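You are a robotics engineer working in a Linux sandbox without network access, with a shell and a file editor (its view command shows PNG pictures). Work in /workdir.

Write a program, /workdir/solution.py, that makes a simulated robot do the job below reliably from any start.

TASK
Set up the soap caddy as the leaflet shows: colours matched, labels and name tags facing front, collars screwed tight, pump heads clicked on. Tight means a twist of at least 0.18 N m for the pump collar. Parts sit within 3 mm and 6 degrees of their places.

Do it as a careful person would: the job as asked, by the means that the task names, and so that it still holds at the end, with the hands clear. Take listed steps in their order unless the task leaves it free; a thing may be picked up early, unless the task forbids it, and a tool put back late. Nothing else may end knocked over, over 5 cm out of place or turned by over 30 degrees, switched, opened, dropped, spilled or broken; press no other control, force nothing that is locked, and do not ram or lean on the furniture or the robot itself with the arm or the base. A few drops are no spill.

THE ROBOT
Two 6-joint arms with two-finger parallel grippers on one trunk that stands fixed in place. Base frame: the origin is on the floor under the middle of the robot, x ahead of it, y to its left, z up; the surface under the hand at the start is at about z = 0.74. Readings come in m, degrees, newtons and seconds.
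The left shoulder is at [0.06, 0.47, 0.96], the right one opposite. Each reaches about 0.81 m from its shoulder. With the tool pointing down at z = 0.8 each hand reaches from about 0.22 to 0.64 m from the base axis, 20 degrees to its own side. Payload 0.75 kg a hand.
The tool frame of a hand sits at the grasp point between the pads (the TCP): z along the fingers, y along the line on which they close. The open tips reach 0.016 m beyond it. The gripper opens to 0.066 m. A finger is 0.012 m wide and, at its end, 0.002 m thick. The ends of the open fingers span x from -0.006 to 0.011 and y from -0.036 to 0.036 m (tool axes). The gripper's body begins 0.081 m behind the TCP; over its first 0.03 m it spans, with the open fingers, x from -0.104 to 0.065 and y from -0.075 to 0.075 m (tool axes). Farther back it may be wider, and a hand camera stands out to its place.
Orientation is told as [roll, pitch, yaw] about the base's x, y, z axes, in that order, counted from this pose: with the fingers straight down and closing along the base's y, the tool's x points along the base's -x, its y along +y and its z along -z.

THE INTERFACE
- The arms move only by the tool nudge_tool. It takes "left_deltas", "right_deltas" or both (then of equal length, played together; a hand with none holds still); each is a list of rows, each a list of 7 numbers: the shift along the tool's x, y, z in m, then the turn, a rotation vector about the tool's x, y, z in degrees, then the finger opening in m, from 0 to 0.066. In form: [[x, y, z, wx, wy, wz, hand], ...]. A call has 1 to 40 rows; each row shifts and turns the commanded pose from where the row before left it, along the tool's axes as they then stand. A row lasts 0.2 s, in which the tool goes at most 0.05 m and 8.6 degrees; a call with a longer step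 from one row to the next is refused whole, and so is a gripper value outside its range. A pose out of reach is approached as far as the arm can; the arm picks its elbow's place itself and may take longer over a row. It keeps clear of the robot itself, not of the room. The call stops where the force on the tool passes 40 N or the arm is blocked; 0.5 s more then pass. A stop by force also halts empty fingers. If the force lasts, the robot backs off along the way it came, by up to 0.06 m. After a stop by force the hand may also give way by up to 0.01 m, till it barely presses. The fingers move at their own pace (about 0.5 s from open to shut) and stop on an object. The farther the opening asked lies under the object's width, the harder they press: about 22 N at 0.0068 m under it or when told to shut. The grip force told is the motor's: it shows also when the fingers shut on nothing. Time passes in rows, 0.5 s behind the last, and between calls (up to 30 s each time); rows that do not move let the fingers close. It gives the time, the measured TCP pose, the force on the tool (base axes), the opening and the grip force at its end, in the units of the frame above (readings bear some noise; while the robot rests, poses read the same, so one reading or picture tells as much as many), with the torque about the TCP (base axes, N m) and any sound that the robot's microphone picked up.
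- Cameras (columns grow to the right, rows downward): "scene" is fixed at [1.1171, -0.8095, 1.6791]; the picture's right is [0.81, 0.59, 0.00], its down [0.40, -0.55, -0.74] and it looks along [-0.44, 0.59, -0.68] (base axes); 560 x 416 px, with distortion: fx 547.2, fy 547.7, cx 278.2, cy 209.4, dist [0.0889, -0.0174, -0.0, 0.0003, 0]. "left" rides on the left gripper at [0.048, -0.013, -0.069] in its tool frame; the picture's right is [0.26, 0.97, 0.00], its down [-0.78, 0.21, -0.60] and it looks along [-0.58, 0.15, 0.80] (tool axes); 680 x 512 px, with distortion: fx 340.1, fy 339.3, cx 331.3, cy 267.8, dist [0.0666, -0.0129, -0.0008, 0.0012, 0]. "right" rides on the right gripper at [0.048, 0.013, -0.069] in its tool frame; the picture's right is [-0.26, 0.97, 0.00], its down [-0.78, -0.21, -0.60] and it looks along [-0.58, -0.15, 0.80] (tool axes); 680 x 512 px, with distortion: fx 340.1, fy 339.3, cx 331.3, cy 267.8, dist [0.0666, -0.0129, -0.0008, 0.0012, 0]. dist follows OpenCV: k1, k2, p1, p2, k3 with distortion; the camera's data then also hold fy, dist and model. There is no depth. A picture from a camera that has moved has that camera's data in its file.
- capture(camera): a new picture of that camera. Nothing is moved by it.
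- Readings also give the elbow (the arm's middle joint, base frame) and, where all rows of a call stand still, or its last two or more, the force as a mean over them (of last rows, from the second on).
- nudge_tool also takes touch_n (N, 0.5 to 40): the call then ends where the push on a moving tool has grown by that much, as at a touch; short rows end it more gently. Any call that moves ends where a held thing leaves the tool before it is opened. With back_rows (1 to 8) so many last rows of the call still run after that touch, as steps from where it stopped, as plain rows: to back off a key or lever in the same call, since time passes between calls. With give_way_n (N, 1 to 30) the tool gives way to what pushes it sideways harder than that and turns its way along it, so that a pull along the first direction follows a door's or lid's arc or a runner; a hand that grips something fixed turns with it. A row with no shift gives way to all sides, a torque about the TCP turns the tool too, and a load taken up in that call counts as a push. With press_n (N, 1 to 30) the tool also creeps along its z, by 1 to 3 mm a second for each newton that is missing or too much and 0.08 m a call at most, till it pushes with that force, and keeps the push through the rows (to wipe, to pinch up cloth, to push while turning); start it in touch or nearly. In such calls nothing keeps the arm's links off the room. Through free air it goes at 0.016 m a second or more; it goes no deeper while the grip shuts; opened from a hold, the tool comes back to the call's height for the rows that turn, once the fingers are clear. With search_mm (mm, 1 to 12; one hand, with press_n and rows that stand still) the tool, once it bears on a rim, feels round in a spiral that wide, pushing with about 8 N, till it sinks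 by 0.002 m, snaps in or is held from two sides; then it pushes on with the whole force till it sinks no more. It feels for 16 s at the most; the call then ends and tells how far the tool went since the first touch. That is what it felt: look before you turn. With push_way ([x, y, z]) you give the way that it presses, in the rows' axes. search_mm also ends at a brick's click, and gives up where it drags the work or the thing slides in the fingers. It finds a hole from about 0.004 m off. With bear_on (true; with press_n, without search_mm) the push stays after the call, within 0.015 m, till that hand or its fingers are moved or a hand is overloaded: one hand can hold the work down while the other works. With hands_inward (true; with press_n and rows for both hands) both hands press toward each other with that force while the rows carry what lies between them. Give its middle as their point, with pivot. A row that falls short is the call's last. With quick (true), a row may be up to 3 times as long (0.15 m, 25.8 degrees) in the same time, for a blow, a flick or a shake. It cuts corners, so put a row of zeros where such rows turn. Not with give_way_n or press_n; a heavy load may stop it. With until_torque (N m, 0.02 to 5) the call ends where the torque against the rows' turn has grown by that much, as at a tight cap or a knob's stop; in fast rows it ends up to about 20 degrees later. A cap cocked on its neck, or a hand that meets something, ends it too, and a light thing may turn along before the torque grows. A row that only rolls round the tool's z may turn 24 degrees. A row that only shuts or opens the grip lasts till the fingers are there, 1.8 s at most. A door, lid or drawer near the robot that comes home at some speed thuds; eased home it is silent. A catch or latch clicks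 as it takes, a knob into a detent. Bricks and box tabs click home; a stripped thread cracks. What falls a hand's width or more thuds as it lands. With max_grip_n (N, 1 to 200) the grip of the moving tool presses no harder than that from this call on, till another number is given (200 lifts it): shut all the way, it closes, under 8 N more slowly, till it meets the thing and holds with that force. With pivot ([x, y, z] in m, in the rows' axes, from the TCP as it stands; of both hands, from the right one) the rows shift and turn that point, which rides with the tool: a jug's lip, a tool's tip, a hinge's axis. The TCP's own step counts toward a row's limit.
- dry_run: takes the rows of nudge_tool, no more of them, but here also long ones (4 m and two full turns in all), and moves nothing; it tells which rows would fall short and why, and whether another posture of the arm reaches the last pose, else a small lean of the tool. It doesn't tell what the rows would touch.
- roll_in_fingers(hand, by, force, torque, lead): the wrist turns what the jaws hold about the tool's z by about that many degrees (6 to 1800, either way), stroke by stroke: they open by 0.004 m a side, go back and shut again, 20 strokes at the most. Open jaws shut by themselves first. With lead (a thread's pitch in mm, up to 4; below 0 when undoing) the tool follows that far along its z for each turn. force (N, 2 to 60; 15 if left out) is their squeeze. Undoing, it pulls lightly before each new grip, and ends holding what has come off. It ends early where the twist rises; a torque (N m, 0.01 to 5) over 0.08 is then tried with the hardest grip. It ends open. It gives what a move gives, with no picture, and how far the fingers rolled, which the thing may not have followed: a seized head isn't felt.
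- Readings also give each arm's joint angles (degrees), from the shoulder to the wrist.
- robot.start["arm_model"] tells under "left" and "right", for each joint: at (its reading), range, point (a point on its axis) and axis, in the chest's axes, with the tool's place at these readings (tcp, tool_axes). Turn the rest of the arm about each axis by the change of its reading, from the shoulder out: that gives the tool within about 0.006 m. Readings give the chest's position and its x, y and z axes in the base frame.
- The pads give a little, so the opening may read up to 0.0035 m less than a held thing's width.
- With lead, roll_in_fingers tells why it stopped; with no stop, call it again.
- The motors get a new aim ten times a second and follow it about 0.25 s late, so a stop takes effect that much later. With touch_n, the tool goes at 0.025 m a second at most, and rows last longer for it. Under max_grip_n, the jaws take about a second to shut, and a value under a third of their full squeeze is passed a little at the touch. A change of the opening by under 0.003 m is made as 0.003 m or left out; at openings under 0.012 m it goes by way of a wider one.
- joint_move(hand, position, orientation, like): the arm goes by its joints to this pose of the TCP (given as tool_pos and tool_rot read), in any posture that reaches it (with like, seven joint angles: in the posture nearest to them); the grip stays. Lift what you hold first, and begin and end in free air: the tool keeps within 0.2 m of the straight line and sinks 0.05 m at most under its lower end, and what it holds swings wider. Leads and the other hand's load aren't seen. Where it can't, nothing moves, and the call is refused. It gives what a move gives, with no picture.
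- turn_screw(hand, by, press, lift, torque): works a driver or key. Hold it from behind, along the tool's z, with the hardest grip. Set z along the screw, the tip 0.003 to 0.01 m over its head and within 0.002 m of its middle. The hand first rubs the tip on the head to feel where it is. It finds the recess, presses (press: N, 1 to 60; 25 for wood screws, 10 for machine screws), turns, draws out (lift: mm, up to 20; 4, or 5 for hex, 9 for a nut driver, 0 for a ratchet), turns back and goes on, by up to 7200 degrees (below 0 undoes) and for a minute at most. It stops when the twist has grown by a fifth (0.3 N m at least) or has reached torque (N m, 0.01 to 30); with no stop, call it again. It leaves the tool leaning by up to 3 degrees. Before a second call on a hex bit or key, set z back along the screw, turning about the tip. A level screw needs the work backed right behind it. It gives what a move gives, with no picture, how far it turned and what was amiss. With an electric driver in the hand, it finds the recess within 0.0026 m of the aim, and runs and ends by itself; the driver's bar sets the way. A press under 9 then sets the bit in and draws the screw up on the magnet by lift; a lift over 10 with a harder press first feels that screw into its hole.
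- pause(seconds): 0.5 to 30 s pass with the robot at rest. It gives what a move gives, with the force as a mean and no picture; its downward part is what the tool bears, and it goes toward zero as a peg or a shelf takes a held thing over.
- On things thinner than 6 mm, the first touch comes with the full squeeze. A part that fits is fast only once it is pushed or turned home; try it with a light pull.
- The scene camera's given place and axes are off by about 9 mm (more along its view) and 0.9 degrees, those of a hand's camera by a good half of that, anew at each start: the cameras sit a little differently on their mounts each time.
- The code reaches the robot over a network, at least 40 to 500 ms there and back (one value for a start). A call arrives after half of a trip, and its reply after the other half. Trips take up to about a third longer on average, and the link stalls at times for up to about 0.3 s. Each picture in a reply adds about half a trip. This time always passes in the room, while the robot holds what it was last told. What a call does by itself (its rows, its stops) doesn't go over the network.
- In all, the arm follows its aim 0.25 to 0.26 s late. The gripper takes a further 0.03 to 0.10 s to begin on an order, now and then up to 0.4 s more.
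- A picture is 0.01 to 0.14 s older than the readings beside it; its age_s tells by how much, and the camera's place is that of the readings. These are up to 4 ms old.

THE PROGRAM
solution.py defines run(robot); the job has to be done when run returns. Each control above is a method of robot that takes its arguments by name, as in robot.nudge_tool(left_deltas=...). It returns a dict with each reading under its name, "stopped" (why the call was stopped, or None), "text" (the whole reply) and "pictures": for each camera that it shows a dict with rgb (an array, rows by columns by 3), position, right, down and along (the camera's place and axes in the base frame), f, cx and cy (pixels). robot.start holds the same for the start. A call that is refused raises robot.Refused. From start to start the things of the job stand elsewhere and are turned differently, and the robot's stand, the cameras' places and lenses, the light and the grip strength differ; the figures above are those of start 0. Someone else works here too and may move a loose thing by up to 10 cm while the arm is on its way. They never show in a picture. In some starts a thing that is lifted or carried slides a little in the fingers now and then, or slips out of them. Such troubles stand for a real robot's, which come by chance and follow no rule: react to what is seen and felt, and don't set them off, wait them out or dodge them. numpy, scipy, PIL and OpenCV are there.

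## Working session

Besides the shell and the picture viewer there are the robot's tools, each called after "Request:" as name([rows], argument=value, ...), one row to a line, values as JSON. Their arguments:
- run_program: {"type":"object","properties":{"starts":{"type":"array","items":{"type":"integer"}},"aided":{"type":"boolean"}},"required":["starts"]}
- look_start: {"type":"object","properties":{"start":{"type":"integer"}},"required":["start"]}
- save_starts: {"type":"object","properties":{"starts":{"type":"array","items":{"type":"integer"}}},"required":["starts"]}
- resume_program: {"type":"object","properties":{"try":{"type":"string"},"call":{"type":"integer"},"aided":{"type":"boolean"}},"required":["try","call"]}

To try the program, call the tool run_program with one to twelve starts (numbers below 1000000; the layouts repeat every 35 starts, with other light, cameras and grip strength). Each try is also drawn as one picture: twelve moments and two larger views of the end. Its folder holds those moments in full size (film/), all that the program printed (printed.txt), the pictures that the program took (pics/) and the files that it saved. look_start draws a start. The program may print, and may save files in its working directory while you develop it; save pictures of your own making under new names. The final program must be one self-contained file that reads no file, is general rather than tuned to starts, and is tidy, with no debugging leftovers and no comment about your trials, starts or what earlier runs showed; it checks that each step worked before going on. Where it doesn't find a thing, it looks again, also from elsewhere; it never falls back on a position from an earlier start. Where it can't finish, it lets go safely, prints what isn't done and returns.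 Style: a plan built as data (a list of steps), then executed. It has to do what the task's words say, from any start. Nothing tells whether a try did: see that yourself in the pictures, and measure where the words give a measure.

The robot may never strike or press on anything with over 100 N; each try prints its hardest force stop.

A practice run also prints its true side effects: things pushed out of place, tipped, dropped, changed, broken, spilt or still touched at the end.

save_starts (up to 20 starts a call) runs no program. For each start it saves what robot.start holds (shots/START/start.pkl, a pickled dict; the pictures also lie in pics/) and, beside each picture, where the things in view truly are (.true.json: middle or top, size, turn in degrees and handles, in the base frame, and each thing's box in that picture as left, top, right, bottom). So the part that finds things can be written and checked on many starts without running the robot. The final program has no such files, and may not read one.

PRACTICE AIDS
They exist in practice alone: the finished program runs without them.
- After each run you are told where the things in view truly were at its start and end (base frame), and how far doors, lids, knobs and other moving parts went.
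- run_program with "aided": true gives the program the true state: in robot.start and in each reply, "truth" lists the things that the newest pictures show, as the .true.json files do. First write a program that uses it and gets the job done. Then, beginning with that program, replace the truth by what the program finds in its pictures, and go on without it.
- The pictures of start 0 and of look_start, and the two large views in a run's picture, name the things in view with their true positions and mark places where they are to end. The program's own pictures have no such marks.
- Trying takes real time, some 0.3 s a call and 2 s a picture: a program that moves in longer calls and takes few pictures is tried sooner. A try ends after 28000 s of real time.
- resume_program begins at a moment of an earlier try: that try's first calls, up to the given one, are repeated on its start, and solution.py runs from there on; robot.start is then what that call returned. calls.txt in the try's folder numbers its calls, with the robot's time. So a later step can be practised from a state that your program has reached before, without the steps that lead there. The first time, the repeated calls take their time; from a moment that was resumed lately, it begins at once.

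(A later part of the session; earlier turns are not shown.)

```bash
cd /workdir; cat dev/d_kin.py dev/e_parts.py dev/f_arm.py
```

```text
# ---------------------------------------------------------------------- the arms' geometry

SIGN = {"right": 1, "left": -1}
UPPER_ARM, FOREARM, HAND = 305.94, 300.0, 199.7
ELBOW_BEND = np.radians(78.69)
JOINT_AXIS = (2, 1, 1, 0, 1, 0)
LIMITS = np.radians([[-110, -104, 2, -175, 0, -175], [110, 70, 150, 175, 126, 175]])
LONGEST_SPAN = 600.0
TOOL_DOWN = np.diag([-1.0, 1.0, -1.0])
TOOL_IN_LINK = pose((HAND, 0, 0), about("y", 90))


def chain(joints):
    """The frames of the six links and of the tool, from the shoulder, for one set of angles or many."""
    angles = np.moveaxis(joints + np.array([0, -ELBOW_BEND, ELBOW_BEND - np.pi / 2, 0, 0, 0]), -1, 0)
    frames = [np.eye(4)]
    for angle, axis, length in zip(angles, JOINT_AXIS, (0, 0, UPPER_ARM, FOREARM, 0, 0)):
        link = np.tile(pose((length, 0, 0)), np.shape(angle) + (1, 1))
        a, b = (axis + 1) % 3, (axis + 2) % 3
        link[..., a, a] = link[..., b, b] = np.cos(angle)
        link[..., b, a], link[..., a, b] = np.sin(angle), -np.sin(angle)
        frames.append(frames[-1] @ link)
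    return frames[1:] + [frames[-1] @ TOOL_IN_LINK]


def jacobian(frames):
    """How the joints shift the tool (rows 0-2) and turn it (rows 3-5)."""
    axes = np.array([frame[:3, axis] for frame, axis in zip(frames, JOINT_AXIS)])
    return np.c_[np.cross(axes, frames[6][:3, 3] - np.array([frame[:3, 3] for frame in frames[:6]])), axes].T


def joints_for(tools):
    """The joint angles for tool poses (from the shoulder), and the distances to the wrist that they ask for."""
    wrist = tools[..., :3, 3] - HAND * tools[..., :3, 2]
    span = np.linalg.norm(wrist, axis=-1)
    reach = np.clip(span, 100, UPPER_ARM + FOREARM - 1e-3)
    waist, slope = np.arctan2(wrist[..., 1], wrist[..., 0]), np.arcsin(wrist[..., 2] / span)
    upper = slope + np.arccos((UPPER_ARM ** 2 + reach ** 2 - FOREARM ** 2) / (2 * UPPER_ARM * reach))
    lower = slope - np.arccos((FOREARM ** 2 + reach ** 2 - UPPER_ARM ** 2) / (2 * FOREARM * reach))
    along = np.stack([np.cos(waist) * np.cos(lower), np.sin(waist) * np.cos(lower), np.sin(lower)], -1)
    across = np.stack([-np.sin(waist), np.cos(waist), 0 * waist], -1)
    hand = np.stack([along, across, np.cross(along, across)], -2) @ tools[..., :3, :3] @ TOOL_IN_LINK[:3, :3].T
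    shoulder = ELBOW_BEND - upper
    return np.stack([waist, shoulder, np.pi / 2 - shoulder - lower, np.arctan2(hand[..., 1, 0], -hand[..., 2, 0]),
                     np.arccos(np.clip(hand[..., 0, 0], -1, 1)), np.arctan2(hand[..., 0, 1], hand[..., 0, 2])],
                    -1), span


def strain(joints, span):
    """A cost that grows toward the joints' limits and the stretched arm, and is endless too near them."""
    room = np.degrees(np.minimum(joints - LIMITS[0], LIMITS[1] - joints)) / [8, 2.5, 5, 7, 10, 7]
    cost = (np.maximum(3 - room, 0) ** 2).sum(-1) / 4 + np.maximum(span - 565, 0) ** 2 / 1200
    return np.where((room.min(-1) > 1) & (span < LONGEST_SPAN), cost, np.inf)


def leaning(tilt, azimuth, camera_up):
    """Tool axes with the wrist tilted away from the vertical, toward an azimuth (degrees)."""
    return about("z", azimuth - 180) @ about("y", -tilt) @ TOOL_DOWN @ about("z", 180 if camera_up else 0)


def shoulder_of(side):
    return pose((60, -470 * SIGN[side], 960))


def read_tool(side, reply):
    turn = Rotation.from_euler("xyz", reply[side + "_tool_rot"], degrees=True).as_matrix()
    return pose(1000 * np.array(reply[side + "_tool_pos"]), turn @ TOOL_DOWN)


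def read_joints(side, reply):
    """Joint angles from a reply, sharpened by its finer reading of the tool's pose."""
    sign = SIGN[side]
    joints = np.radians(np.array(reply[side + "_joint angles"])[[0, 1, 3, 4, 5, 6]] * [sign, 1, 1, sign, 1, sign])
    frames = chain(joints)
    miss = step_between(frames[6], inverse(shoulder_of(side)) @ read_tool(side, reply))
    weight = np.repeat([0.012, 1.0], 3)
    rows = np.vstack([jacobian(frames) * weight[:, None], np.eye(6)])
    return joints + np.linalg.lstsq(rows, np.r_[miss * weight, np.zeros(6)], rcond=None)[0]


class Linkage(Body):
    """An arm's end in its shoulder's frame. What is estimated are the errors of the joints' readings:
    a constant, a sine and a cosine of the angle, and a slack that changes as the joint moves."""

    SLACK = np.radians([0.03, 0.04, 0.06, 0.2, 0.25, 0.1])

    def __init__(self, belief, shoulder, joints):
        sigmas = np.r_[np.radians([1, 1, 1, 2.5, 2.5, 2.5] + [0.3] * 12), self.SLACK]
        self.joints, self.errors, self.belief, self.parent = joints, np.zeros(24), belief, shoulder
        self.update()
        belief.add(self, np.diag(sigmas ** 2))

    @staticmethod
    def terms(joints):
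        return np.stack([np.ones_like(joints), np.sin(joints), np.cos(joints), np.ones_like(joints)], -2)

    def true_joints(self, joints):
        return joints + (self.terms(joints) * self.errors.reshape(4, 6)).sum(-2)

    def update(self):
        self.frames = chain(self.true_joints(self.joints))
        self.local = self.frames[6]

    def correct(self, step):
        self.errors = self.errors + step
        self.update()

    def own_rows(self):
        return (jacobian(self.frames)[:, None] * self.terms(self.joints)).reshape(6, 24)

    def moved_to(self, joints):
        memory = np.exp(-np.degrees(np.abs(joints - self.joints)) / 3 - 0.01)
        span = slice(self.span.stop - 6, self.span.stop)
        rows = np.zeros((6, len(self.belief.doubt)))
        rows[:, span] = np.diag(memory)
        self.belief.rewrite(span, rows, np.diag((1 - memory ** 2) * self.SLACK ** 2))
        self.joints, self.errors = joints, self.errors * np.r_[np.ones(18), memory]
        self.update()


# ---------------------------------------------------------------------- the gripper and its camera

OPEN = 66.0
FINGERTIP = np.array([3.5, 0.0, 15.8])
BLADE = ((-60, 7.1, 33.6, -27.8, 24.1), (15.8, 0, 2.3, -1.4, 8.36))
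KNUCKLE = ((-66, 7.9, 31, 0, 26), (-46, 5.8, 27, 0, 26), (-38, 5, 25, 0, 22.5), (-32, 4.4, 22, 0, 17))
PALM = Shape([box(-26, 20, -76, 76, -100, -66), box(-120, -20, -25, 25, -140, -92), box(20, 70, -25, 25, -110, -66),
              box(-32, 32, -32, 32, -240, -100)])


def fingers(opening, pieces=(BLADE, KNUCKLE)):
    """Both fingers in the tool's frame. A piece lists sections: z, inner and outer y, low and high x."""
    return Shape([[[(x, way * (opening / 2 + y), z)
                    for x, y in [(high, outer), (0.8 * low, outer), (low, inner), (high, inner)][::way]]
                   for z, inner, outer, low, high in piece] for piece in pieces for way in (1, -1)])


def hand_balls(opening):
    """Balls that cover a hand and the room that it needs: x, y, z in the tool's frame, and the radius."""
    balls = [(x, y, -85, 16) for x in (-11, 4) for y in range(-60, 61, 20)]
    balls += [(55, 10, -79, 15), (55, -10, -79, 15), (35, 0, -100, 20), (-45, 0, -120, 22), (-70, 0, -125, 22),
              (-98, 0, -115, 28), (-5, 0, -112, 32), (0, 0, -145, 30), (0, 0, -175, 30)]
    for z in (14.5, 9, 3, -5, -15, -28, -43, -58):
        inner, outer, low, high = [np.interp(z, *np.array(BLADE)[:, [0, k]].T) for k in (1, 2, 3, 4)]
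        radius = (outer - inner) / 2
        balls += [(x, way * (opening + inner + outer) / 2, z, radius) for way in (1, -1)
                  for x in np.linspace(low + 0.6 * radius, high - 0.6 * radius, 3)]
    balls = np.array(balls)
    balls[:, 3] += 1.0 + 0.04 * (FINGERTIP[2] - balls[:, 2])
    return balls


def fit_mount(view, stated, opening):
    """Where a hand's camera truly sits in the tool's frame, from the open fingers that it sees."""
    belief = Belief()
    blades = Body(belief, None, np.eye(4), spread(0, 0), fingers(opening, [BLADE]), -BRIGHT)
    knuckles = Body(belief, None, np.eye(4), spread(0, 0), fingers(opening, [KNUCKLE]))
    camera = Body(belief, None, stated, spread(4, 0.35))
    shot = Shot(view, camera, [(knuckles, 3.0)])
    outline = shot.outline(blades, spacing=9.0)
    shifts = np.stack(np.meshgrid(*[np.arange(-12.0, 13)] * 3), -1).reshape(-1, 3)
    score = outline.scores(view.project(outline.seen - shifts[:, None]), 3.0) * (1 - 6e-4 * (shifts ** 2).sum(1))
    start = np.zeros(len(belief.doubt))
    start[camera.span][:3] = stated[:3, :3] @ shifts[score.argmax()]
    adjust(belief, shot, [blades], (8, 6, 4, 3, 2, 1.5, 1), start)
    return camera.frame, shot.outline(blades).match()


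# ---------------------------------------------------------------------- the kit

COLOURS = ("teal", "orange", "purple")
TONES = {"teal": unit([0, -1, 0.1]), "orange": unit([0, 0.8, -0.6]), "purple": unit([0, 0.3, 0.95])}
WARM = unit([0, 0.75, -0.65])
PITCH, POCKET_X, SLOT_X, CADDY_TOP = 72.0, -10.0, 35.1, 32.5
TRAY_FLOOR, BOTTLE_TOP = 4.0, 119.0


def kit_shapes():
    slab = box(-45.2, 45.2, -112.2, 112.2, 0, CADDY_TOP)
    holes = [ring for y in (-PITCH, 0, PITCH) for ring in (
        rounded(25.4, 25.4, 6.1, CADDY_TOP, POCKET_X, y),
        box(SLOT_X - 2.2, SLOT_X + 2.2, y - 22.3, y + 22.3, 0, CADDY_TOP)[1])]
    label = np.array([(25, 16.8, 92.3), (25, -16.8, 92.3), (25, -16.8, 44.8), (25, 16.8, 44.8)])
    nozzle = [circle(radius, x)[:, [2, 0, 1]] + [0, 0, z] for radius, x, z in ((5.3, 8, 16.9), (3.05, 39.5, 14.2))]
    prong = np.array([(5.3, 10.9), (-8.4, 10.9), (-11.3, 9.8), (-7.3, 7.15), (6.5, 7.15)])
    corner = np.array([(11.6, 6), (5.3, 10.9), (6.5, 7.15)])
    sheet = [np.array([(x, 210.3, z), (x - 2, 210.3, z), (x - 2, -210.3, z), (x, -210.3, z)])
             for x, z in ((-99.5, 4.4), (-251.3, 265.1))]
    return {
        "caddy": Shape([slab], [(slab[1], 1)] + [(ring, -1) for ring in holes]),
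        "tray": Shape([[rounded(150, 135, 11.8, 0), rounded(150, 135, 11.8, 9.8)]]),
        "rack": Shape([box(-17.1, 17.1, -112.2, 112.2, 114.4, 118.4)], creases=True),
        "holder": Shape([box(-4, 4, -24, 24, 0, 12)]),
        "leaflet": Shape([sheet]),
        "bottle": Shape([[rounded(25, 25, 9.5, 0), rounded(25, 25, 9.5, 97.9), circle(13, 105)],
                         turned((11.7, 103), (11.7, BOTTLE_TOP))], [(circle(9.6, BOTTLE_TOP), -1), (label, 1)]),
        "tag": Shape([box(-2.1, 2.1, -22, 22, 0, 36)], creases=True),
        "pump": Shape([turned((12.1, 111.5), (12.1, 113.1)), turned((6.6, 113.1), (6.6, 128.5)),
                       turned((3.9, 128.5), (3.9, 142), (3.1, 143)), turned((2, 70), (8, 83.4), (8, 111.5)),
                       turned((2, 0), (2, 70))], [(circle(3.1, 143), 1), (circle(12.1, 113.1), 1)]),
        "collar": Shape([turned((15.8, 0), (15.8, 14.8), (15.1, 16))], [(circle(6.5, 16), -1), (circle(15.1, 16), 1)]),
        "head": Shape([turned((11.8, 0), (11.8, 16)), turned((13, 16), (13, 18.9), (11, 21)), nozzle]),
        "clip": Shape([prism(piece[::way] * [1, way], 0, 12) for piece in (prong, corner) for way in (1, -1)]
                      + [prism([(11.6, 6), (6.5, 7.15), (6.5, -7.15), (11.6, -6)], 0, 12),
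                         box(10.6, 24.7, -3.6, 3.6, 0, 12)]),
    }


SHAPES = kit_shapes()


def block(half_x, half_y, low, high, radius=0.0, x=0.0, y=0.0, slope=0.0):
    """An upright block with rounded sides, as its frame, its half sizes and the sides' radius."""
    return (pose((x, y, 0), about("y", slope)) @ upright(0, 0, (low + high) / 2),
            np.array([half_x, half_y, (high - low) / 2]), radius)


def rod(radius, low, high):
    return block(radius, radius, low, high, radius)


BULK = {
    "caddy": [block(45.2, 112.2, 0, CADDY_TOP)],
    "tray": [block(150, 135, -20, TRAY_FLOOR)] + [rim for way in (1, -1) for rim in (
        block(2, 135, 0, 10, x=148 * way), block(150, 2, 0, 10, y=133 * way))],
    "holder": [block(6, 26, 0, 12)],
    "rack": [block(17.1, 112.2, 0, 118.4)],
    "leaflet": [block(5, 213, 0, 309, x=-98, slope=-30.2)],
    "bottle": [block(25, 25, 0, 101, 6), rod(12, 101, BOTTLE_TOP)],
    "tag": [block(2.1, 22, 0, 36)],
    "pump": [rod(2, 0, 70), rod(8, 70, 111.5), rod(12.1, 111.5, 113.1), rod(6.6, 113.1, 128.5), rod(3.9, 128.5, 143)],
    "collar": [rod(15.8, 0, 16)],
    "head": [rod(13, 0, 21), block(15, 4.5, 11, 21, x=25)],
    "clip": [block(11.5, 10.9, 0, 12), block(7, 3.6, 0, 12, x=17.7)],
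}


# ---------------------------------------------------------------------- moving a soft arm

class Trouble(Exception):
    """A step did not go as it should."""


def between(start, end, share):
    return shifted(start, share * step_between(start, end))


class Arm:
    """One arm. Its joints trail their aims by an amount that depends on the way they last moved, so
    every aim is set ahead by that lag, and the lag is learnt from the readings."""

    LAG = np.radians([[0.1, 0.65, 0.55, 0.12, 0.25, 0.12], [-0.1, -0.35, 0.1, -0.12, -0.1, -0.12]])
    STIFFNESS = np.array([80.0, 220.0, 200.0, 50.0, 50.0, 10.0]) * 1000

    def __init__(self, robot, belief, stand, side):
        self.robot, self.side, self.other, self.held, self.hold = robot, side, None, None, None
        self.reply, self.joints = robot.start, read_joints(side, robot.start)
        self.aim, self.ways, self.learnt = self.joints, np.zeros(6, int), np.zeros((2, 6))
        self.opening = self.width = 1000 * robot.start[side + "_gripper_width"]
        self.shoulder = Body(belief, stand, shoulder_of(side), spread(6, 0.5))
        self.linkage = Linkage(belief, self.shoulder, self.joints)
        self.tool = Body(belief, self.linkage, np.eye(4), spread(1, 0.3), fingers(self.width))
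        self.palm = Body(belief, self.tool, np.eye(4), np.zeros((0, 0)), PALM)
        view = View(robot.start["pictures"][side])
        stated = inverse(read_tool(side, robot.start)) @ view.stated
        self.camera = Body(belief, self.tool, fit_mount(view, stated, self.width)[0], spread(0.2, 0.06))

    @property
    def frame(self):
        return self.tool.frame

    def solve(self, tools):
        """The joint readings at which the tool truly has these poses, and what they cost."""
        true, span = joints_for(inverse(self.shoulder.frame) @ tools @ inverse(self.tool.local))
        joints = true
        for _ in range(2):
            joints = joints + true - self.linkage.true_joints(joints)
        return joints, strain(joints, span)

    def balls(self, joints, opening=None):
        """Balls that cover the arm and what it holds, for rows of joint angles."""
        frames = [self.shoulder.frame @ frame for frame in chain(self.linkage.true_joints(joints))]
        hand = hand_balls(self.width if opening is None else opening)
        if self.held and opening is None:
            skin = skin_of(self.held.kind, self.held.local)
            hand = np.vstack([hand, np.c_[skin, np.full(len(skin), 2.0)]])
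        parts = [(frames[1], [(x, 0, 0, 58) for x in (180, 240, 300)]),
                 (frames[2], [(x, 0, 0, 42) for x in range(60, 301, 30)]), (frames[6] @ self.tool.local, hand)]
        return np.concatenate([np.concatenate([
            np.array(balls)[:, :3] @ frame[:, :3, :3].transpose(0, 2, 1) + frame[:, None, :3, 3],
            np.tile(np.array(balls)[:, 3:], (len(joints), 1, 1))], -1) for frame, balls in parts], 1)

    def lag(self, joints, ways):
        """How far each joint rests from its aim after moving down (way 0) or up (way 1)."""
        frames = chain(joints)
        heading = frames[0][:3, 0]
        load = heading @ (0.006 * frames[2] + 0.0105 * frames[4] + 0.004 * frames[6])[:3, 3]
        lag = self.LAG + self.learnt
        lag[:, 1] += np.radians([0.16, 0.1]) * load
        return lag[ways, np.arange(6)]

    def learn(self, miss, gain):
        miss = np.clip(miss, -0.012, 0.012)
        self.learnt[self.ways, np.arange(6)] += gain * miss
        self.learnt[1 - self.ways, np.arange(6)] += 0.4 * gain * miss
        self.learnt = np.clip(self.learnt, -0.02, 0.02)

    def note(self, reply):
        for arm in (self, self.other):
            arm.reply, arm.width = reply, 1000 * reply[arm.side + "_gripper_width"]
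            arm.tool.shape = fingers(arm.width)
            arm.joints = read_joints(arm.side, reply)
            arm.linkage.moved_to(arm.joints)

    def check(self, may_stop=False):
        """Raise if the last call lost what is held, or ended early when it should not."""
        cut_short = self.reply["stopped"] or "out of reach" in self.reply["text"]
        if cut_short:
            self.aim = self.joints
        if self.held and not self.opening and self.width < 0.4 * self.hold.width:
            raise Trouble(f"the {self.held} slipped out of the fingers")
        if cut_short and not may_stop:
            raise Trouble(f"the {self.side} arm was held up: {self.reply['stopped'] or 'out of reach'}")
        return not cut_short

    def send(self, aims, still=0, **options):
        """Play aims of the joints as rows of the tool; False if a stop that was asked for came."""
        rows, last = [], chain(self.aim)[6]
        for aim in aims:
            target = chain(aim)[6]
            step = step_between(np.eye(4), inverse(last) @ target)
            count = int(max(size(step[:3]) / 48, np.degrees(size(step[3:])) / 8.4)) + 1
            start = last
            for k in range(count):
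                now = between(start, target, (k + 1) / count)
                step = step_between(np.eye(4), inverse(last) @ now)
                rows.append(np.r_[step[:3] / 1000, np.degrees(step[3:]), self.opening / 1000].tolist())
                last = now
        rows += [[0.0] * 6 + [self.opening / 1000]] * still
        self.aim = aims[-1] if aims else self.aim
        for first in range(0, len(rows), 40):
            self.note(self.robot.nudge_tool(**{self.side + "_deltas": rows[first:first + 40]}, **options))
            if not self.check(may_stop="until_torque" in options):
                return False
        return True

    def follow(self, path, exact=True, free=True, **options):
        """Move through joint angles. If exact, a joint that reverses first takes up its play.
        free: nothing is touched, so that what is missed at the end is lag."""
        aims, last, moved = [], self.joints, np.zeros(6, bool)
        for joints in path:
            if (joints < LIMITS[0]).any() or (joints > LIMITS[1]).any() or np.abs(joints - last).max() > 0.5:
                raise Trouble(f"the {self.side} arm cannot go that way")
            moving = np.abs(joints - last) > np.radians(0.01)
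            ways = np.where(moving, joints > last, self.ways).astype(int)
            lag = self.lag(joints, ways)
            if exact and (ways != self.ways)[:3].any():
                aims.append(last - lag)
            aims.append(joints - lag)
            last, self.ways, moved = np.where(moving, joints, last), ways, moved | moving
        arrived = self.send(aims, still=int(exact), **options)
        if arrived and free:
            self.learn((self.joints - path[-1]) * moved, 0.6)
        return arrived

    def miss(self, target, point):
        """The step that would bring the tool to a pose, about a point of the tool."""
        return step_between(self.frame @ pose(point), target @ pose(point))

    def line(self, *targets, pace=20.0, **options):
        """Move the tool along straight lines, by about pace millimetres a row."""
        tools, last = [], self.frame
        for target in targets:
            step = step_between(last, target)
            count = int(max(size(step[:3]), 250 * size(step[3:])) / pace) + 1
            tools += [between(last, target, (k + 1) / count) for k in range(count)]
            last = target
        return self.follow(list(self.solve(np.array(tools))[0]), **options)

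    def grip(self, opening, **options):
        self.opening = float(opening)
        self.send([], still=1, **options)

    def aim_at(self, aim):
        """Give the joints an absolute aim nearby: it is met more exactly than the end of a row."""
        if np.abs(aim - self.joints).max() > 0.35:
            raise Trouble(f"the {self.side} arm is far from where it should be")
        tool, sign = shoulder_of(self.side) @ chain(aim)[6], SIGN[self.side]
        try:
            reply = self.robot.joint_move(
                hand=self.side, position=(tool[:3, 3] / 1000).tolist(),
                orientation=Rotation.from_matrix(tool[:3, :3] @ TOOL_DOWN).as_euler("xyz", degrees=True).tolist(),
                like=np.insert(np.degrees(aim) * [sign, 1, 1, sign, 1, sign], 2, 0).tolist())
        except self.robot.Refused:
            self.send([aim], still=1)
        else:
            self.aim = aim
            self.note(reply)
            self.check()

    def relax(self):
        """Aim at where the arm is, so that it presses on nothing."""
        self.aim_at(self.joints - self.lag(self.joints, np.zeros(6, int)) / 2
                    - self.lag(self.joints, np.ones(6, int)) / 2)

    def run_up(self, target, point, way, length=5.0):
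        """Joint angles a little short of a pose, from which every joint has to move to get there, while
        a point of the tool goes straight along the way."""
        turns = np.radians(1.2) * np.array(list(itertools.product((-1, 0, 1), repeat=3)))
        starts = [shifted(target @ pose(point), np.r_[-length * way, turn]) @ pose(-point) for turn in turns]
        joints = self.solve(np.array(starts + [target]))[0]
        moves = np.abs(joints[:-1] - joints[-1]) / np.radians([0.2, 0.4, 0.6, 0.5, 0.6, 0.3])
        return joints[np.argmax(np.minimum(moves, 1).prod(1) - 0.01 * np.abs(turns).sum(1))] - joints[-1]

    def stroke(self, target, run_up, gain=0.0):
        """Back off by the run-up and go to a pose; the share gain of what is missed is learnt as lag."""
        joints, self.ways = self.solve(target)[0], (run_up < 0).astype(int)
        self.aim_at(joints + run_up - self.lag(joints, 1 - self.ways))
        self.aim_at(joints - self.lag(joints, self.ways))
        self.learn(self.joints - joints, gain)

    def give(self, joints, force, point):
        """How far the joints yield when a point of the tool pushes with a force (world axes)."""
        frames = chain(joints)
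        force = self.shoulder.frame[:3, :3].T @ force
        return jacobian(frames).T @ np.r_[force, np.cross(frames[6][:3, :3] @ point, force)] / self.STIFFNESS

    def press(self, target, force=np.zeros(3), point=FINGERTIP):
        """Go on to a pose, so as to push there with a force."""
        joints = self.solve(target)[0]
        self.aim_at(joints - self.lag(joints, self.ways) + self.give(joints, force, point))
```

```bash
cd /workdir; cat dev/g_room.py dev/h_cell.py dev/i_holds.py
```

```text
# ---------------------------------------------------------------------- keeping clear of things

SURROUNDINGS = [block(900, 900, -100, 0), block(900, 200, 0, 90, y=645), block(900, 200, 0, 90, y=-645),
                block(200, 900, 0, 90, x=450), block(200, 900, 0, 90, x=-360)]
RAISE_HAND = np.radians([0, -1, 0, 0, 1, 0])


def skin_of(kind, frame, spacing=14.0):
    """Points all over the bulk of a thing."""
    points = []
    for centre, half, radius in BULK[kind]:
        grid = np.stack(np.meshgrid(*[np.linspace(-h, h, int(2 * h / spacing) + 2) for h in half]), -1).reshape(-1, 3)
        grid = grid[(np.abs(grid) > half - 1e-6).any(1)]
        core = np.clip(grid[:, :2], radius - half[:2], half[:2] - radius)
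        grid[:, :2] = core + radius * unit(grid[:, :2] - core)
        points.append(carry(frame @ centre, grid))
    return np.vstack(points)


class Room:
    """The table and the things on it as blocks, and balls that stand for an arm."""

    def __init__(self, things, balls=np.zeros((0, 4))):
        blocks = SURROUNDINGS + [(thing.frame @ centre, half, radius) for thing in things
                                 for centre, half, radius in BULK[thing.kind]]
        self.blocks = [(inverse(frame), half, radius) for frame, half, radius in blocks]
        self.middles = np.array([frame[:3, 3] for frame, _, _ in blocks])
        self.extents = np.array([np.abs(frame[:3, :3]) @ half for frame, half, _ in blocks])
        self.balls = balls

    def gaps(self, balls, enough=30.0):
        """How far each set of balls (..., ball, 4) keeps from everything; no more is told than enough."""
        flat = balls.reshape(-1, 4)
        gaps = np.full(len(flat), enough)
        low, high = (flat[:, :3] - flat[:, 3:] - enough).T.copy(), (flat[:, :3] + flat[:, 3:] + enough).T.copy()
        for (back, half, radius), middle, extent in zip(self.blocks, self.middles, self.extents):
            near = np.flatnonzero(low[2] < middle[2] + extent[2])
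            for axis in (1, 0):
                near = near[(low[axis, near] < (middle + extent)[axis]) & (high[axis, near] > (middle - extent)[axis])]
            if len(near):
                beyond = np.abs(carry(back, flat[near, :3])) - half
                side = beyond[:, :2] + radius
                side = np.hypot(*np.maximum(side, 0).T) + np.minimum(side.max(1), 0) - radius
                gap = np.hypot(np.maximum(side, 0), np.maximum(beyond[:, 2], 0))
                gap += np.minimum(np.maximum(side, beyond[:, 2]), 0)
                gaps[near] = np.minimum(gaps[near], gap - flat[near, 3])
        if len(self.balls):
            apart = cdist(flat[:, :3], self.balls[:, :3]) - self.balls[:, 3]
            gaps = np.minimum(gaps, apart.min(1) - flat[:, 3])
        return gaps.reshape(balls.shape[:-1]).min(-1)


def eased(waypoints, pace=1.0):
    """Joint angles, row by row, along straight legs that start and end gently."""
    rows = []
    for start, end in zip(waypoints, waypoints[1:]):
        tools = chain(start + np.linspace(0, 1, 9)[:, None] * (end - start))[6]
        length = np.linalg.norm(np.diff(tools[:, :3, 3], axis=0), axis=1).sum()
        count = int(max(length / 28, np.degrees(np.abs(end - start)).max() / 6.5) / pace) + 2
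        share = np.arange(1, count + 1) / count
        rows += list(start + (share - 0.1 * np.sin(2 * np.pi * share))[:, None] * (end - start))
    return np.array(rows)


def route(arm, room, end):
    """Joint angles that lead an arm, with what it holds, clear of the room to other angles; or None."""
    start = arm.joints
    needed = min(14.0, room.gaps(arm.balls(np.array([start, end]))).min() - 1.5)
    lifts = sorted(itertools.product((0, 5, 10, 18, 28), repeat=2), key=sum)
    ways = [[start + a * RAISE_HAND] * (a > 0) + [end + b * RAISE_HAND] * (b > 0) for a, b in lifts]
    chance = np.random.default_rng(0)
    for _ in range(60):
        middle = (start + end) / 2 + 15 * RAISE_HAND + np.radians([15, 15, 15, 25, 20, 0]) * chance.normal(size=6)
        ways.append([start + chance.uniform(0, 12) * RAISE_HAND, middle, end + chance.uniform(0, 12) * RAISE_HAND])
    for vias in ways:
        if all((via > LIMITS[0] + 0.1).all() and (via < LIMITS[1] - 0.1).all() for via in vias):
            if all(room.gaps(arm.balls(eased([start, *vias, end], pace))).min() > needed for pace in (2.0, 0.3)):
                return list(eased([start, *vias, end]))
    return None


# ---------------------------------------------------------------------- the table and what is on it

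class Thing(Body):
    def __init__(self, belief, kind, local, doubt, colour=None, tone=None):
        super().__init__(belief, None, local, doubt, SHAPES[kind], TONES[colour] if colour else tone)
        self.kind, self.colour, self.lost = kind, colour, False

    def __str__(self):
        return f"{self.colour} {self.kind}" if self.colour else self.kind


def flat(shift, turn):
    """The doubt of something that stands on a level surface."""
    return spread((shift, shift, 0.05), (0.05, 0.05, turn))


class Cell:
    """The robot, the kit, and looking at the kit."""

    def __init__(self, robot, stand):
        self.robot, self.belief = robot, Belief()
        self.stand = Body(self.belief, None, stand, spread((4, 4, 3), (0.2, 0.2, 0.5)))
        self.arms = {side: Arm(robot, self.belief, self.stand, side) for side in SIGN}
        self.things = []
        for side, arm in self.arms.items():
            arm.other = self.arms["left" if side == "right" else "right"]

    def add(self, kind, local, doubt, colour=None, tone=None):
        self.things.append(Thing(self.belief, kind, local, doubt, colour, tone))
        return self.things[-1]

    def all(self, kind, colour=None):
        return [thing for thing in self.things if thing.kind == kind and colour in (None, thing.colour)]

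    def shot(self, arm):
        view = View(self.robot.capture(camera=arm.side)["pictures"][arm.side])
        shot = Shot(view, arm.camera)
        shot.screens = [(body, margin) for body, margin in [
            (arm.tool, 1.0), (arm.other.tool, 2.0), (arm.other.palm, 4.0),
            *[(thing, 0.4) for thing in self.things if thing.kind != "tray" and not thing.lost]] if shot.may_show(body)]
        return shot

    def fit(self, shot, things):
        """Fit things to a picture, first those whose places are well known, then the others one by one.
        Returns how well each that should show there matches."""
        shown = [thing for thing in things if thing.kind != "holder" and not thing.lost and shot.may_show(thing)
                 and len(shot.outline(thing)) >= 12]
        vague = [thing for thing in shown if thing.doubt_against(thing.parent) > 3]
        matches = self.fit_together(shot, [thing for thing in shown if thing not in vague], 0.45)
        for thing in vague:
            if len(shot.outline(thing)) > 0.55 * len(shot.outline(thing, whole=True)):
                matches.update(self.fit_together(shot, [thing], 0.65))
        return matches

    def fit_together(self, shot, things, least):
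        kept, matches = self.belief.keep(), {}
        while things:
            start = search(self.belief, shot, things)
            adjust(self.belief, shot, things, (4, 3, 2, 1.4, 1) if start.any() else (2.5, 1.6, 1.2, 1), start)
            matches.update({thing: shot.outline(thing).match() for thing in things})
            worst = min(matches[thing] for thing in things)
            if worst > least:
                break
            self.belief.restore(kept)
            things = [thing for thing in things if matches[thing] > min(least, worst + 0.15)]
        return matches

    def look(self, arm, things=None):
        self.last_shot = self.shot(arm)
        return self.fit(self.last_shot, self.things if things is None else things)

    def room(self, arm=None, without=(), later=()):
        """What is in an arm's way: the things, and the other arm where it is and will later be."""
        things = [thing for thing in self.things if thing not in without and not thing.lost
                  and not any(thing.rides_on(each.tool) for each in self.arms.values())]
        if arm is None:
            return Room(things)
        balls = arm.other.balls(np.array([arm.other.joints, *later])).reshape(-1, 4)
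        return Room(things, balls[balls[:, 3] > 7] + [0, 0, 0, 8])

    def travel(self, arm, joints, ask_way=True):
        """Take an arm to joint angles by a clear route; the other arm makes way if need be."""
        room = self.room(arm)
        path = route(arm, room, joints) if Room([], room.balls).gaps(arm.balls(joints[None]))[0] > 0 else None
        if path is None and ask_way:
            self.park(arm.other)
            path = route(arm, self.room(arm), joints)
        if path is None:
            raise Trouble(f"no clear route for the {arm.side} arm")
        arm.follow(path, exact=False)

    def park(self, arm):
        self.travel(arm, joints_for(pose((330, 0, 110), TOOL_DOWN))[0], ask_way=False)

    def viewpoint(self, arm, point, distance, rise, azimuth=None, later=(), spare=15.0):
        """Joint angles from which an arm's camera sees a point, as near as may be to a distance, an angle
        of rise and an azimuth (or its opposite); None if there are none. spare: how near the point
        the line of sight may pass through things."""
        grid = np.array(list(itertools.product(distance * np.array([0.8, 1, 1.25, 1.6]), range(10, 90, 11),
                                               range(0, 360, 20), range(0, 360, 45))))
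        far, up, around, roll = grid.T
        axes = Rotation.from_euler("ZYZ", np.c_[around, -90 - up, roll], degrees=True).as_matrix() @ about("x", -8)
        back = np.c_[np.cos(np.radians(around)), np.sin(np.radians(around)), np.tan(np.radians(up))]
        cameras = np.tile(np.eye(4), (len(grid), 1, 1))
        cameras[:, :3, :3], cameras[:, :3, 3] = axes, point + far[:, None] * unit(back)
        joints, costs = arm.solve(cameras @ inverse(arm.camera.local))
        costs += 6 * np.log(far / distance) ** 2 + ((up - rise) / 20) ** 2 + 0.15 * ((joints - arm.joints) ** 2).sum(1)
        if azimuth is not None:
            costs += 3 * np.sin(np.radians(around - azimuth)) ** 2
        order = np.argsort(costs)[:np.isfinite(costs).sum()]
        room = self.room(arm, later=later)
        for batch in np.array_split(order, len(order) // 60 + 1) if len(order) else ():
            sight = point + np.linspace(spare, far[batch] - 20, 20).T[..., None] * unit(back[batch])[:, None]
            clear = (room.gaps(arm.balls(joints[batch])) > 15) & \
                (room.gaps(np.concatenate([sight, np.zeros(sight.shape[:2] + (1,))], -1)) > 0)
            if clear.any():
                return joints[batch[clear.argmax()]]
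        return None


# ---------------------------------------------------------------------- choosing an arm and a hold

ALL_ROUND = range(0, 360, 15)
GRIPS = {
    "caddy": [((POCKET_X, y, CADDY_TOP - 12), ALL_ROUND, 0.0, 0) for y in (-PITCH, 0, PITCH)],
    "tag": [((0, 0, 30), (0, 180), 44.0, 4), ((0, 0, 30), (90, 270), 4.2, 4)],
    "bottle": [((0, 0, 112.5), ALL_ROUND, 23.4, 3)],
    "pump": [((0, 0, 122), ALL_ROUND, 13.2, 4)],
    "collar": [((0, 0, 9.5), ALL_ROUND, 31.0, 4)],
    "clip": [((0, 0, 8), (0, 180), 21.8, 3), ((-1.5, 0, 8), (32, 135, 148, 160, 200, 212, 225, 328), 25.5, 4)],
    "head": [((0, 0, 9), [a + b for a in (0, 180) for b in range(-45, 46, 15)], 23.6, 4)],
}
HOVER, RELAY_COST = 35.0, 2.0
Hold = namedtuple("Hold", "tool point width opening cost")
Site = namedtuple("Site", "frame way")
Leg = namedtuple("Leg", "arm hold site cost")


def holds_of(kind):
    """The ways to hold a kind of thing. GRIPS gives, in the thing's frame, the point between the pads, the
    azimuths toward which the hand may lean, the width, and how far behind the fingers' tips the point is."""
    holds = []
    for point, azimuths, width, depth in GRIPS[kind]:
        for azimuth, lean, camera_up in itertools.product(azimuths, range(0, 73, 6), (False, True)):
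            axes = leaning(lean, azimuth, camera_up)
            holds.append(Hold(pose(point - axes @ (FINGERTIP - depth * UP), axes), np.array(point), width,
                              min(width + 18, 60) if width else 0, (lean / 60) ** 2))
    return holds


HOLDS = {kind: holds_of(kind) for kind in GRIPS}


def hold_costs(arm, room, holds, sites, checked=True):
    """What it costs an arm to have a thing at each site with each hold, endless where it can't.
    A site is the thing's pose, and the straight way by which it leaves or comes."""
    stops = np.array([[site.frame, pose(site.way) @ site.frame, raised(site.frame, HOVER)] for site in sites])
    joints, costs = arm.solve(stops[:, None] @ np.array([hold.tool for hold in holds])[:, None])
    twist = np.ptp(joints, axis=2).max(-1)
    costs = np.where(twist < 1.2, costs.max(-1) + 0.5 * twist ** 2, np.inf) + [hold.cost for hold in holds]
    openings = np.array([hold.opening for hold in holds])
    for opening in set(openings) if checked else ():
        pairs = np.argwhere(np.isfinite(costs) & (openings == opening))
        for batch in np.array_split(pairs, len(pairs) // 500 + 1) if len(pairs) else ():
            gaps = room.gaps(arm.balls(joints[tuple(batch.T)][:, :2].reshape(-1, 6), opening), enough=1.0)
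            costs[tuple(batch[gaps.reshape(-1, 2).min(1) < 0].T)] = np.inf
    return costs


def usable(holds, costs, most):
    """The holds that can be used and their costs; of those that differ in azimuth alone, the cheapest few."""
    counts, picks = Counter(), []
    for k in np.argsort(costs)[:np.isfinite(costs).sum()]:
        sort = (holds[k].width, *holds[k].tool[2, :3].round(2))
        counts[sort] += 1
        picks += [k] * (counts[sort] <= most)
    return [holds[k] for k in picks], costs[picks]


def best_legs(choices, room, sites, checked=True):
    """For each site the cheapest leg, out of choices of an arm, its holds and what they cost elsewhere."""
    legs = [Leg(None, None, site, np.inf) for site in sites]
    for arm, holds, elsewhere in choices:
        if holds:
            for k, costs in enumerate(hold_costs(arm, room, holds, sites, checked) + elsewhere):
                if costs.min() < legs[k].cost:
                    legs[k] = Leg(arm, holds[costs.argmin()], sites[k], costs.min())
    return legs


def plan_carry(arms, room, holds, source, goals, rests):
    """The first leg of the best way from the source to one of the goals, directly or by one of the rests
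    where the thing can be put down and taken anew. Its cost is endless if there is no way."""
    fetch = [(arm, holds, hold_costs(arm, room, holds, [source])[0]) for arm in arms]
    direct = best_legs([(arm, *usable(holds, costs, 24)) for arm, _, costs in fetch], room, goals)
    best = min(direct, key=lambda leg: leg.cost)
    if best.cost < RELAY_COST + 2:
        return best
    fetch = [(arm, *usable(holds, costs, 2)) for arm, _, costs in fetch]
    bring = [(arm, *usable(holds, hold_costs(arm, room, holds, goals[:1])[0], 2)) for arm in arms]
    rests = rests()
    hopes = [sum(leg.cost for leg in legs) + RELAY_COST
             for legs in zip(best_legs(fetch, room, rests, False), best_legs(bring, room, rests, False))] if rests else []
    order = [k for k in np.argsort(hopes) if np.isfinite(hopes[k])]
    while order and hopes[order[0]] < best.cost - 0.3:
        sites, order = [rests[k] for k in order[:60]], order[60:]
        for first, second in zip(best_legs(fetch, room, sites), best_legs(bring, room, sites)):
            if first.cost + second.cost + RELAY_COST < best.cost:
                best = first._replace(cost=first.cost + second.cost + RELAY_COST)
    return best


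def free_spots(room, trays, kind, middle):
    """Sites on the table and on the trays, about a line between the arms, where a thing stands free."""
    frames = []
    for x, y in itertools.product(range(-80, 181, 20), middle + np.arange(-200, 201, 20)):
        on_tray = any((np.abs(carry(inverse(tray.frame), (x, y, 0))[:2]) < (150, 135)).all() for tray in trays)
        frames.append(upright(x, y, TRAY_FLOOR * on_tray))
    reach = np.linalg.norm(SHAPES[kind].start[:, :2], axis=1).max()
    skin = np.vstack([circle(radius, z)[::2] for radius in (reach, reach / 2, 0)
                      for z in np.arange(9, SHAPES[kind].start[:, 2].max() + 25, 14)])
    gaps = room.gaps(np.array([np.c_[carry(frame, skin), np.full(len(skin), 8.5)] for frame in frames]))
    return [Site(frame @ upright(0, 0, 0, yaw), 25 * UP) for frame, gap in zip(frames, gaps) if gap > 0
            for yaw in range(0, 360, 30)]
```

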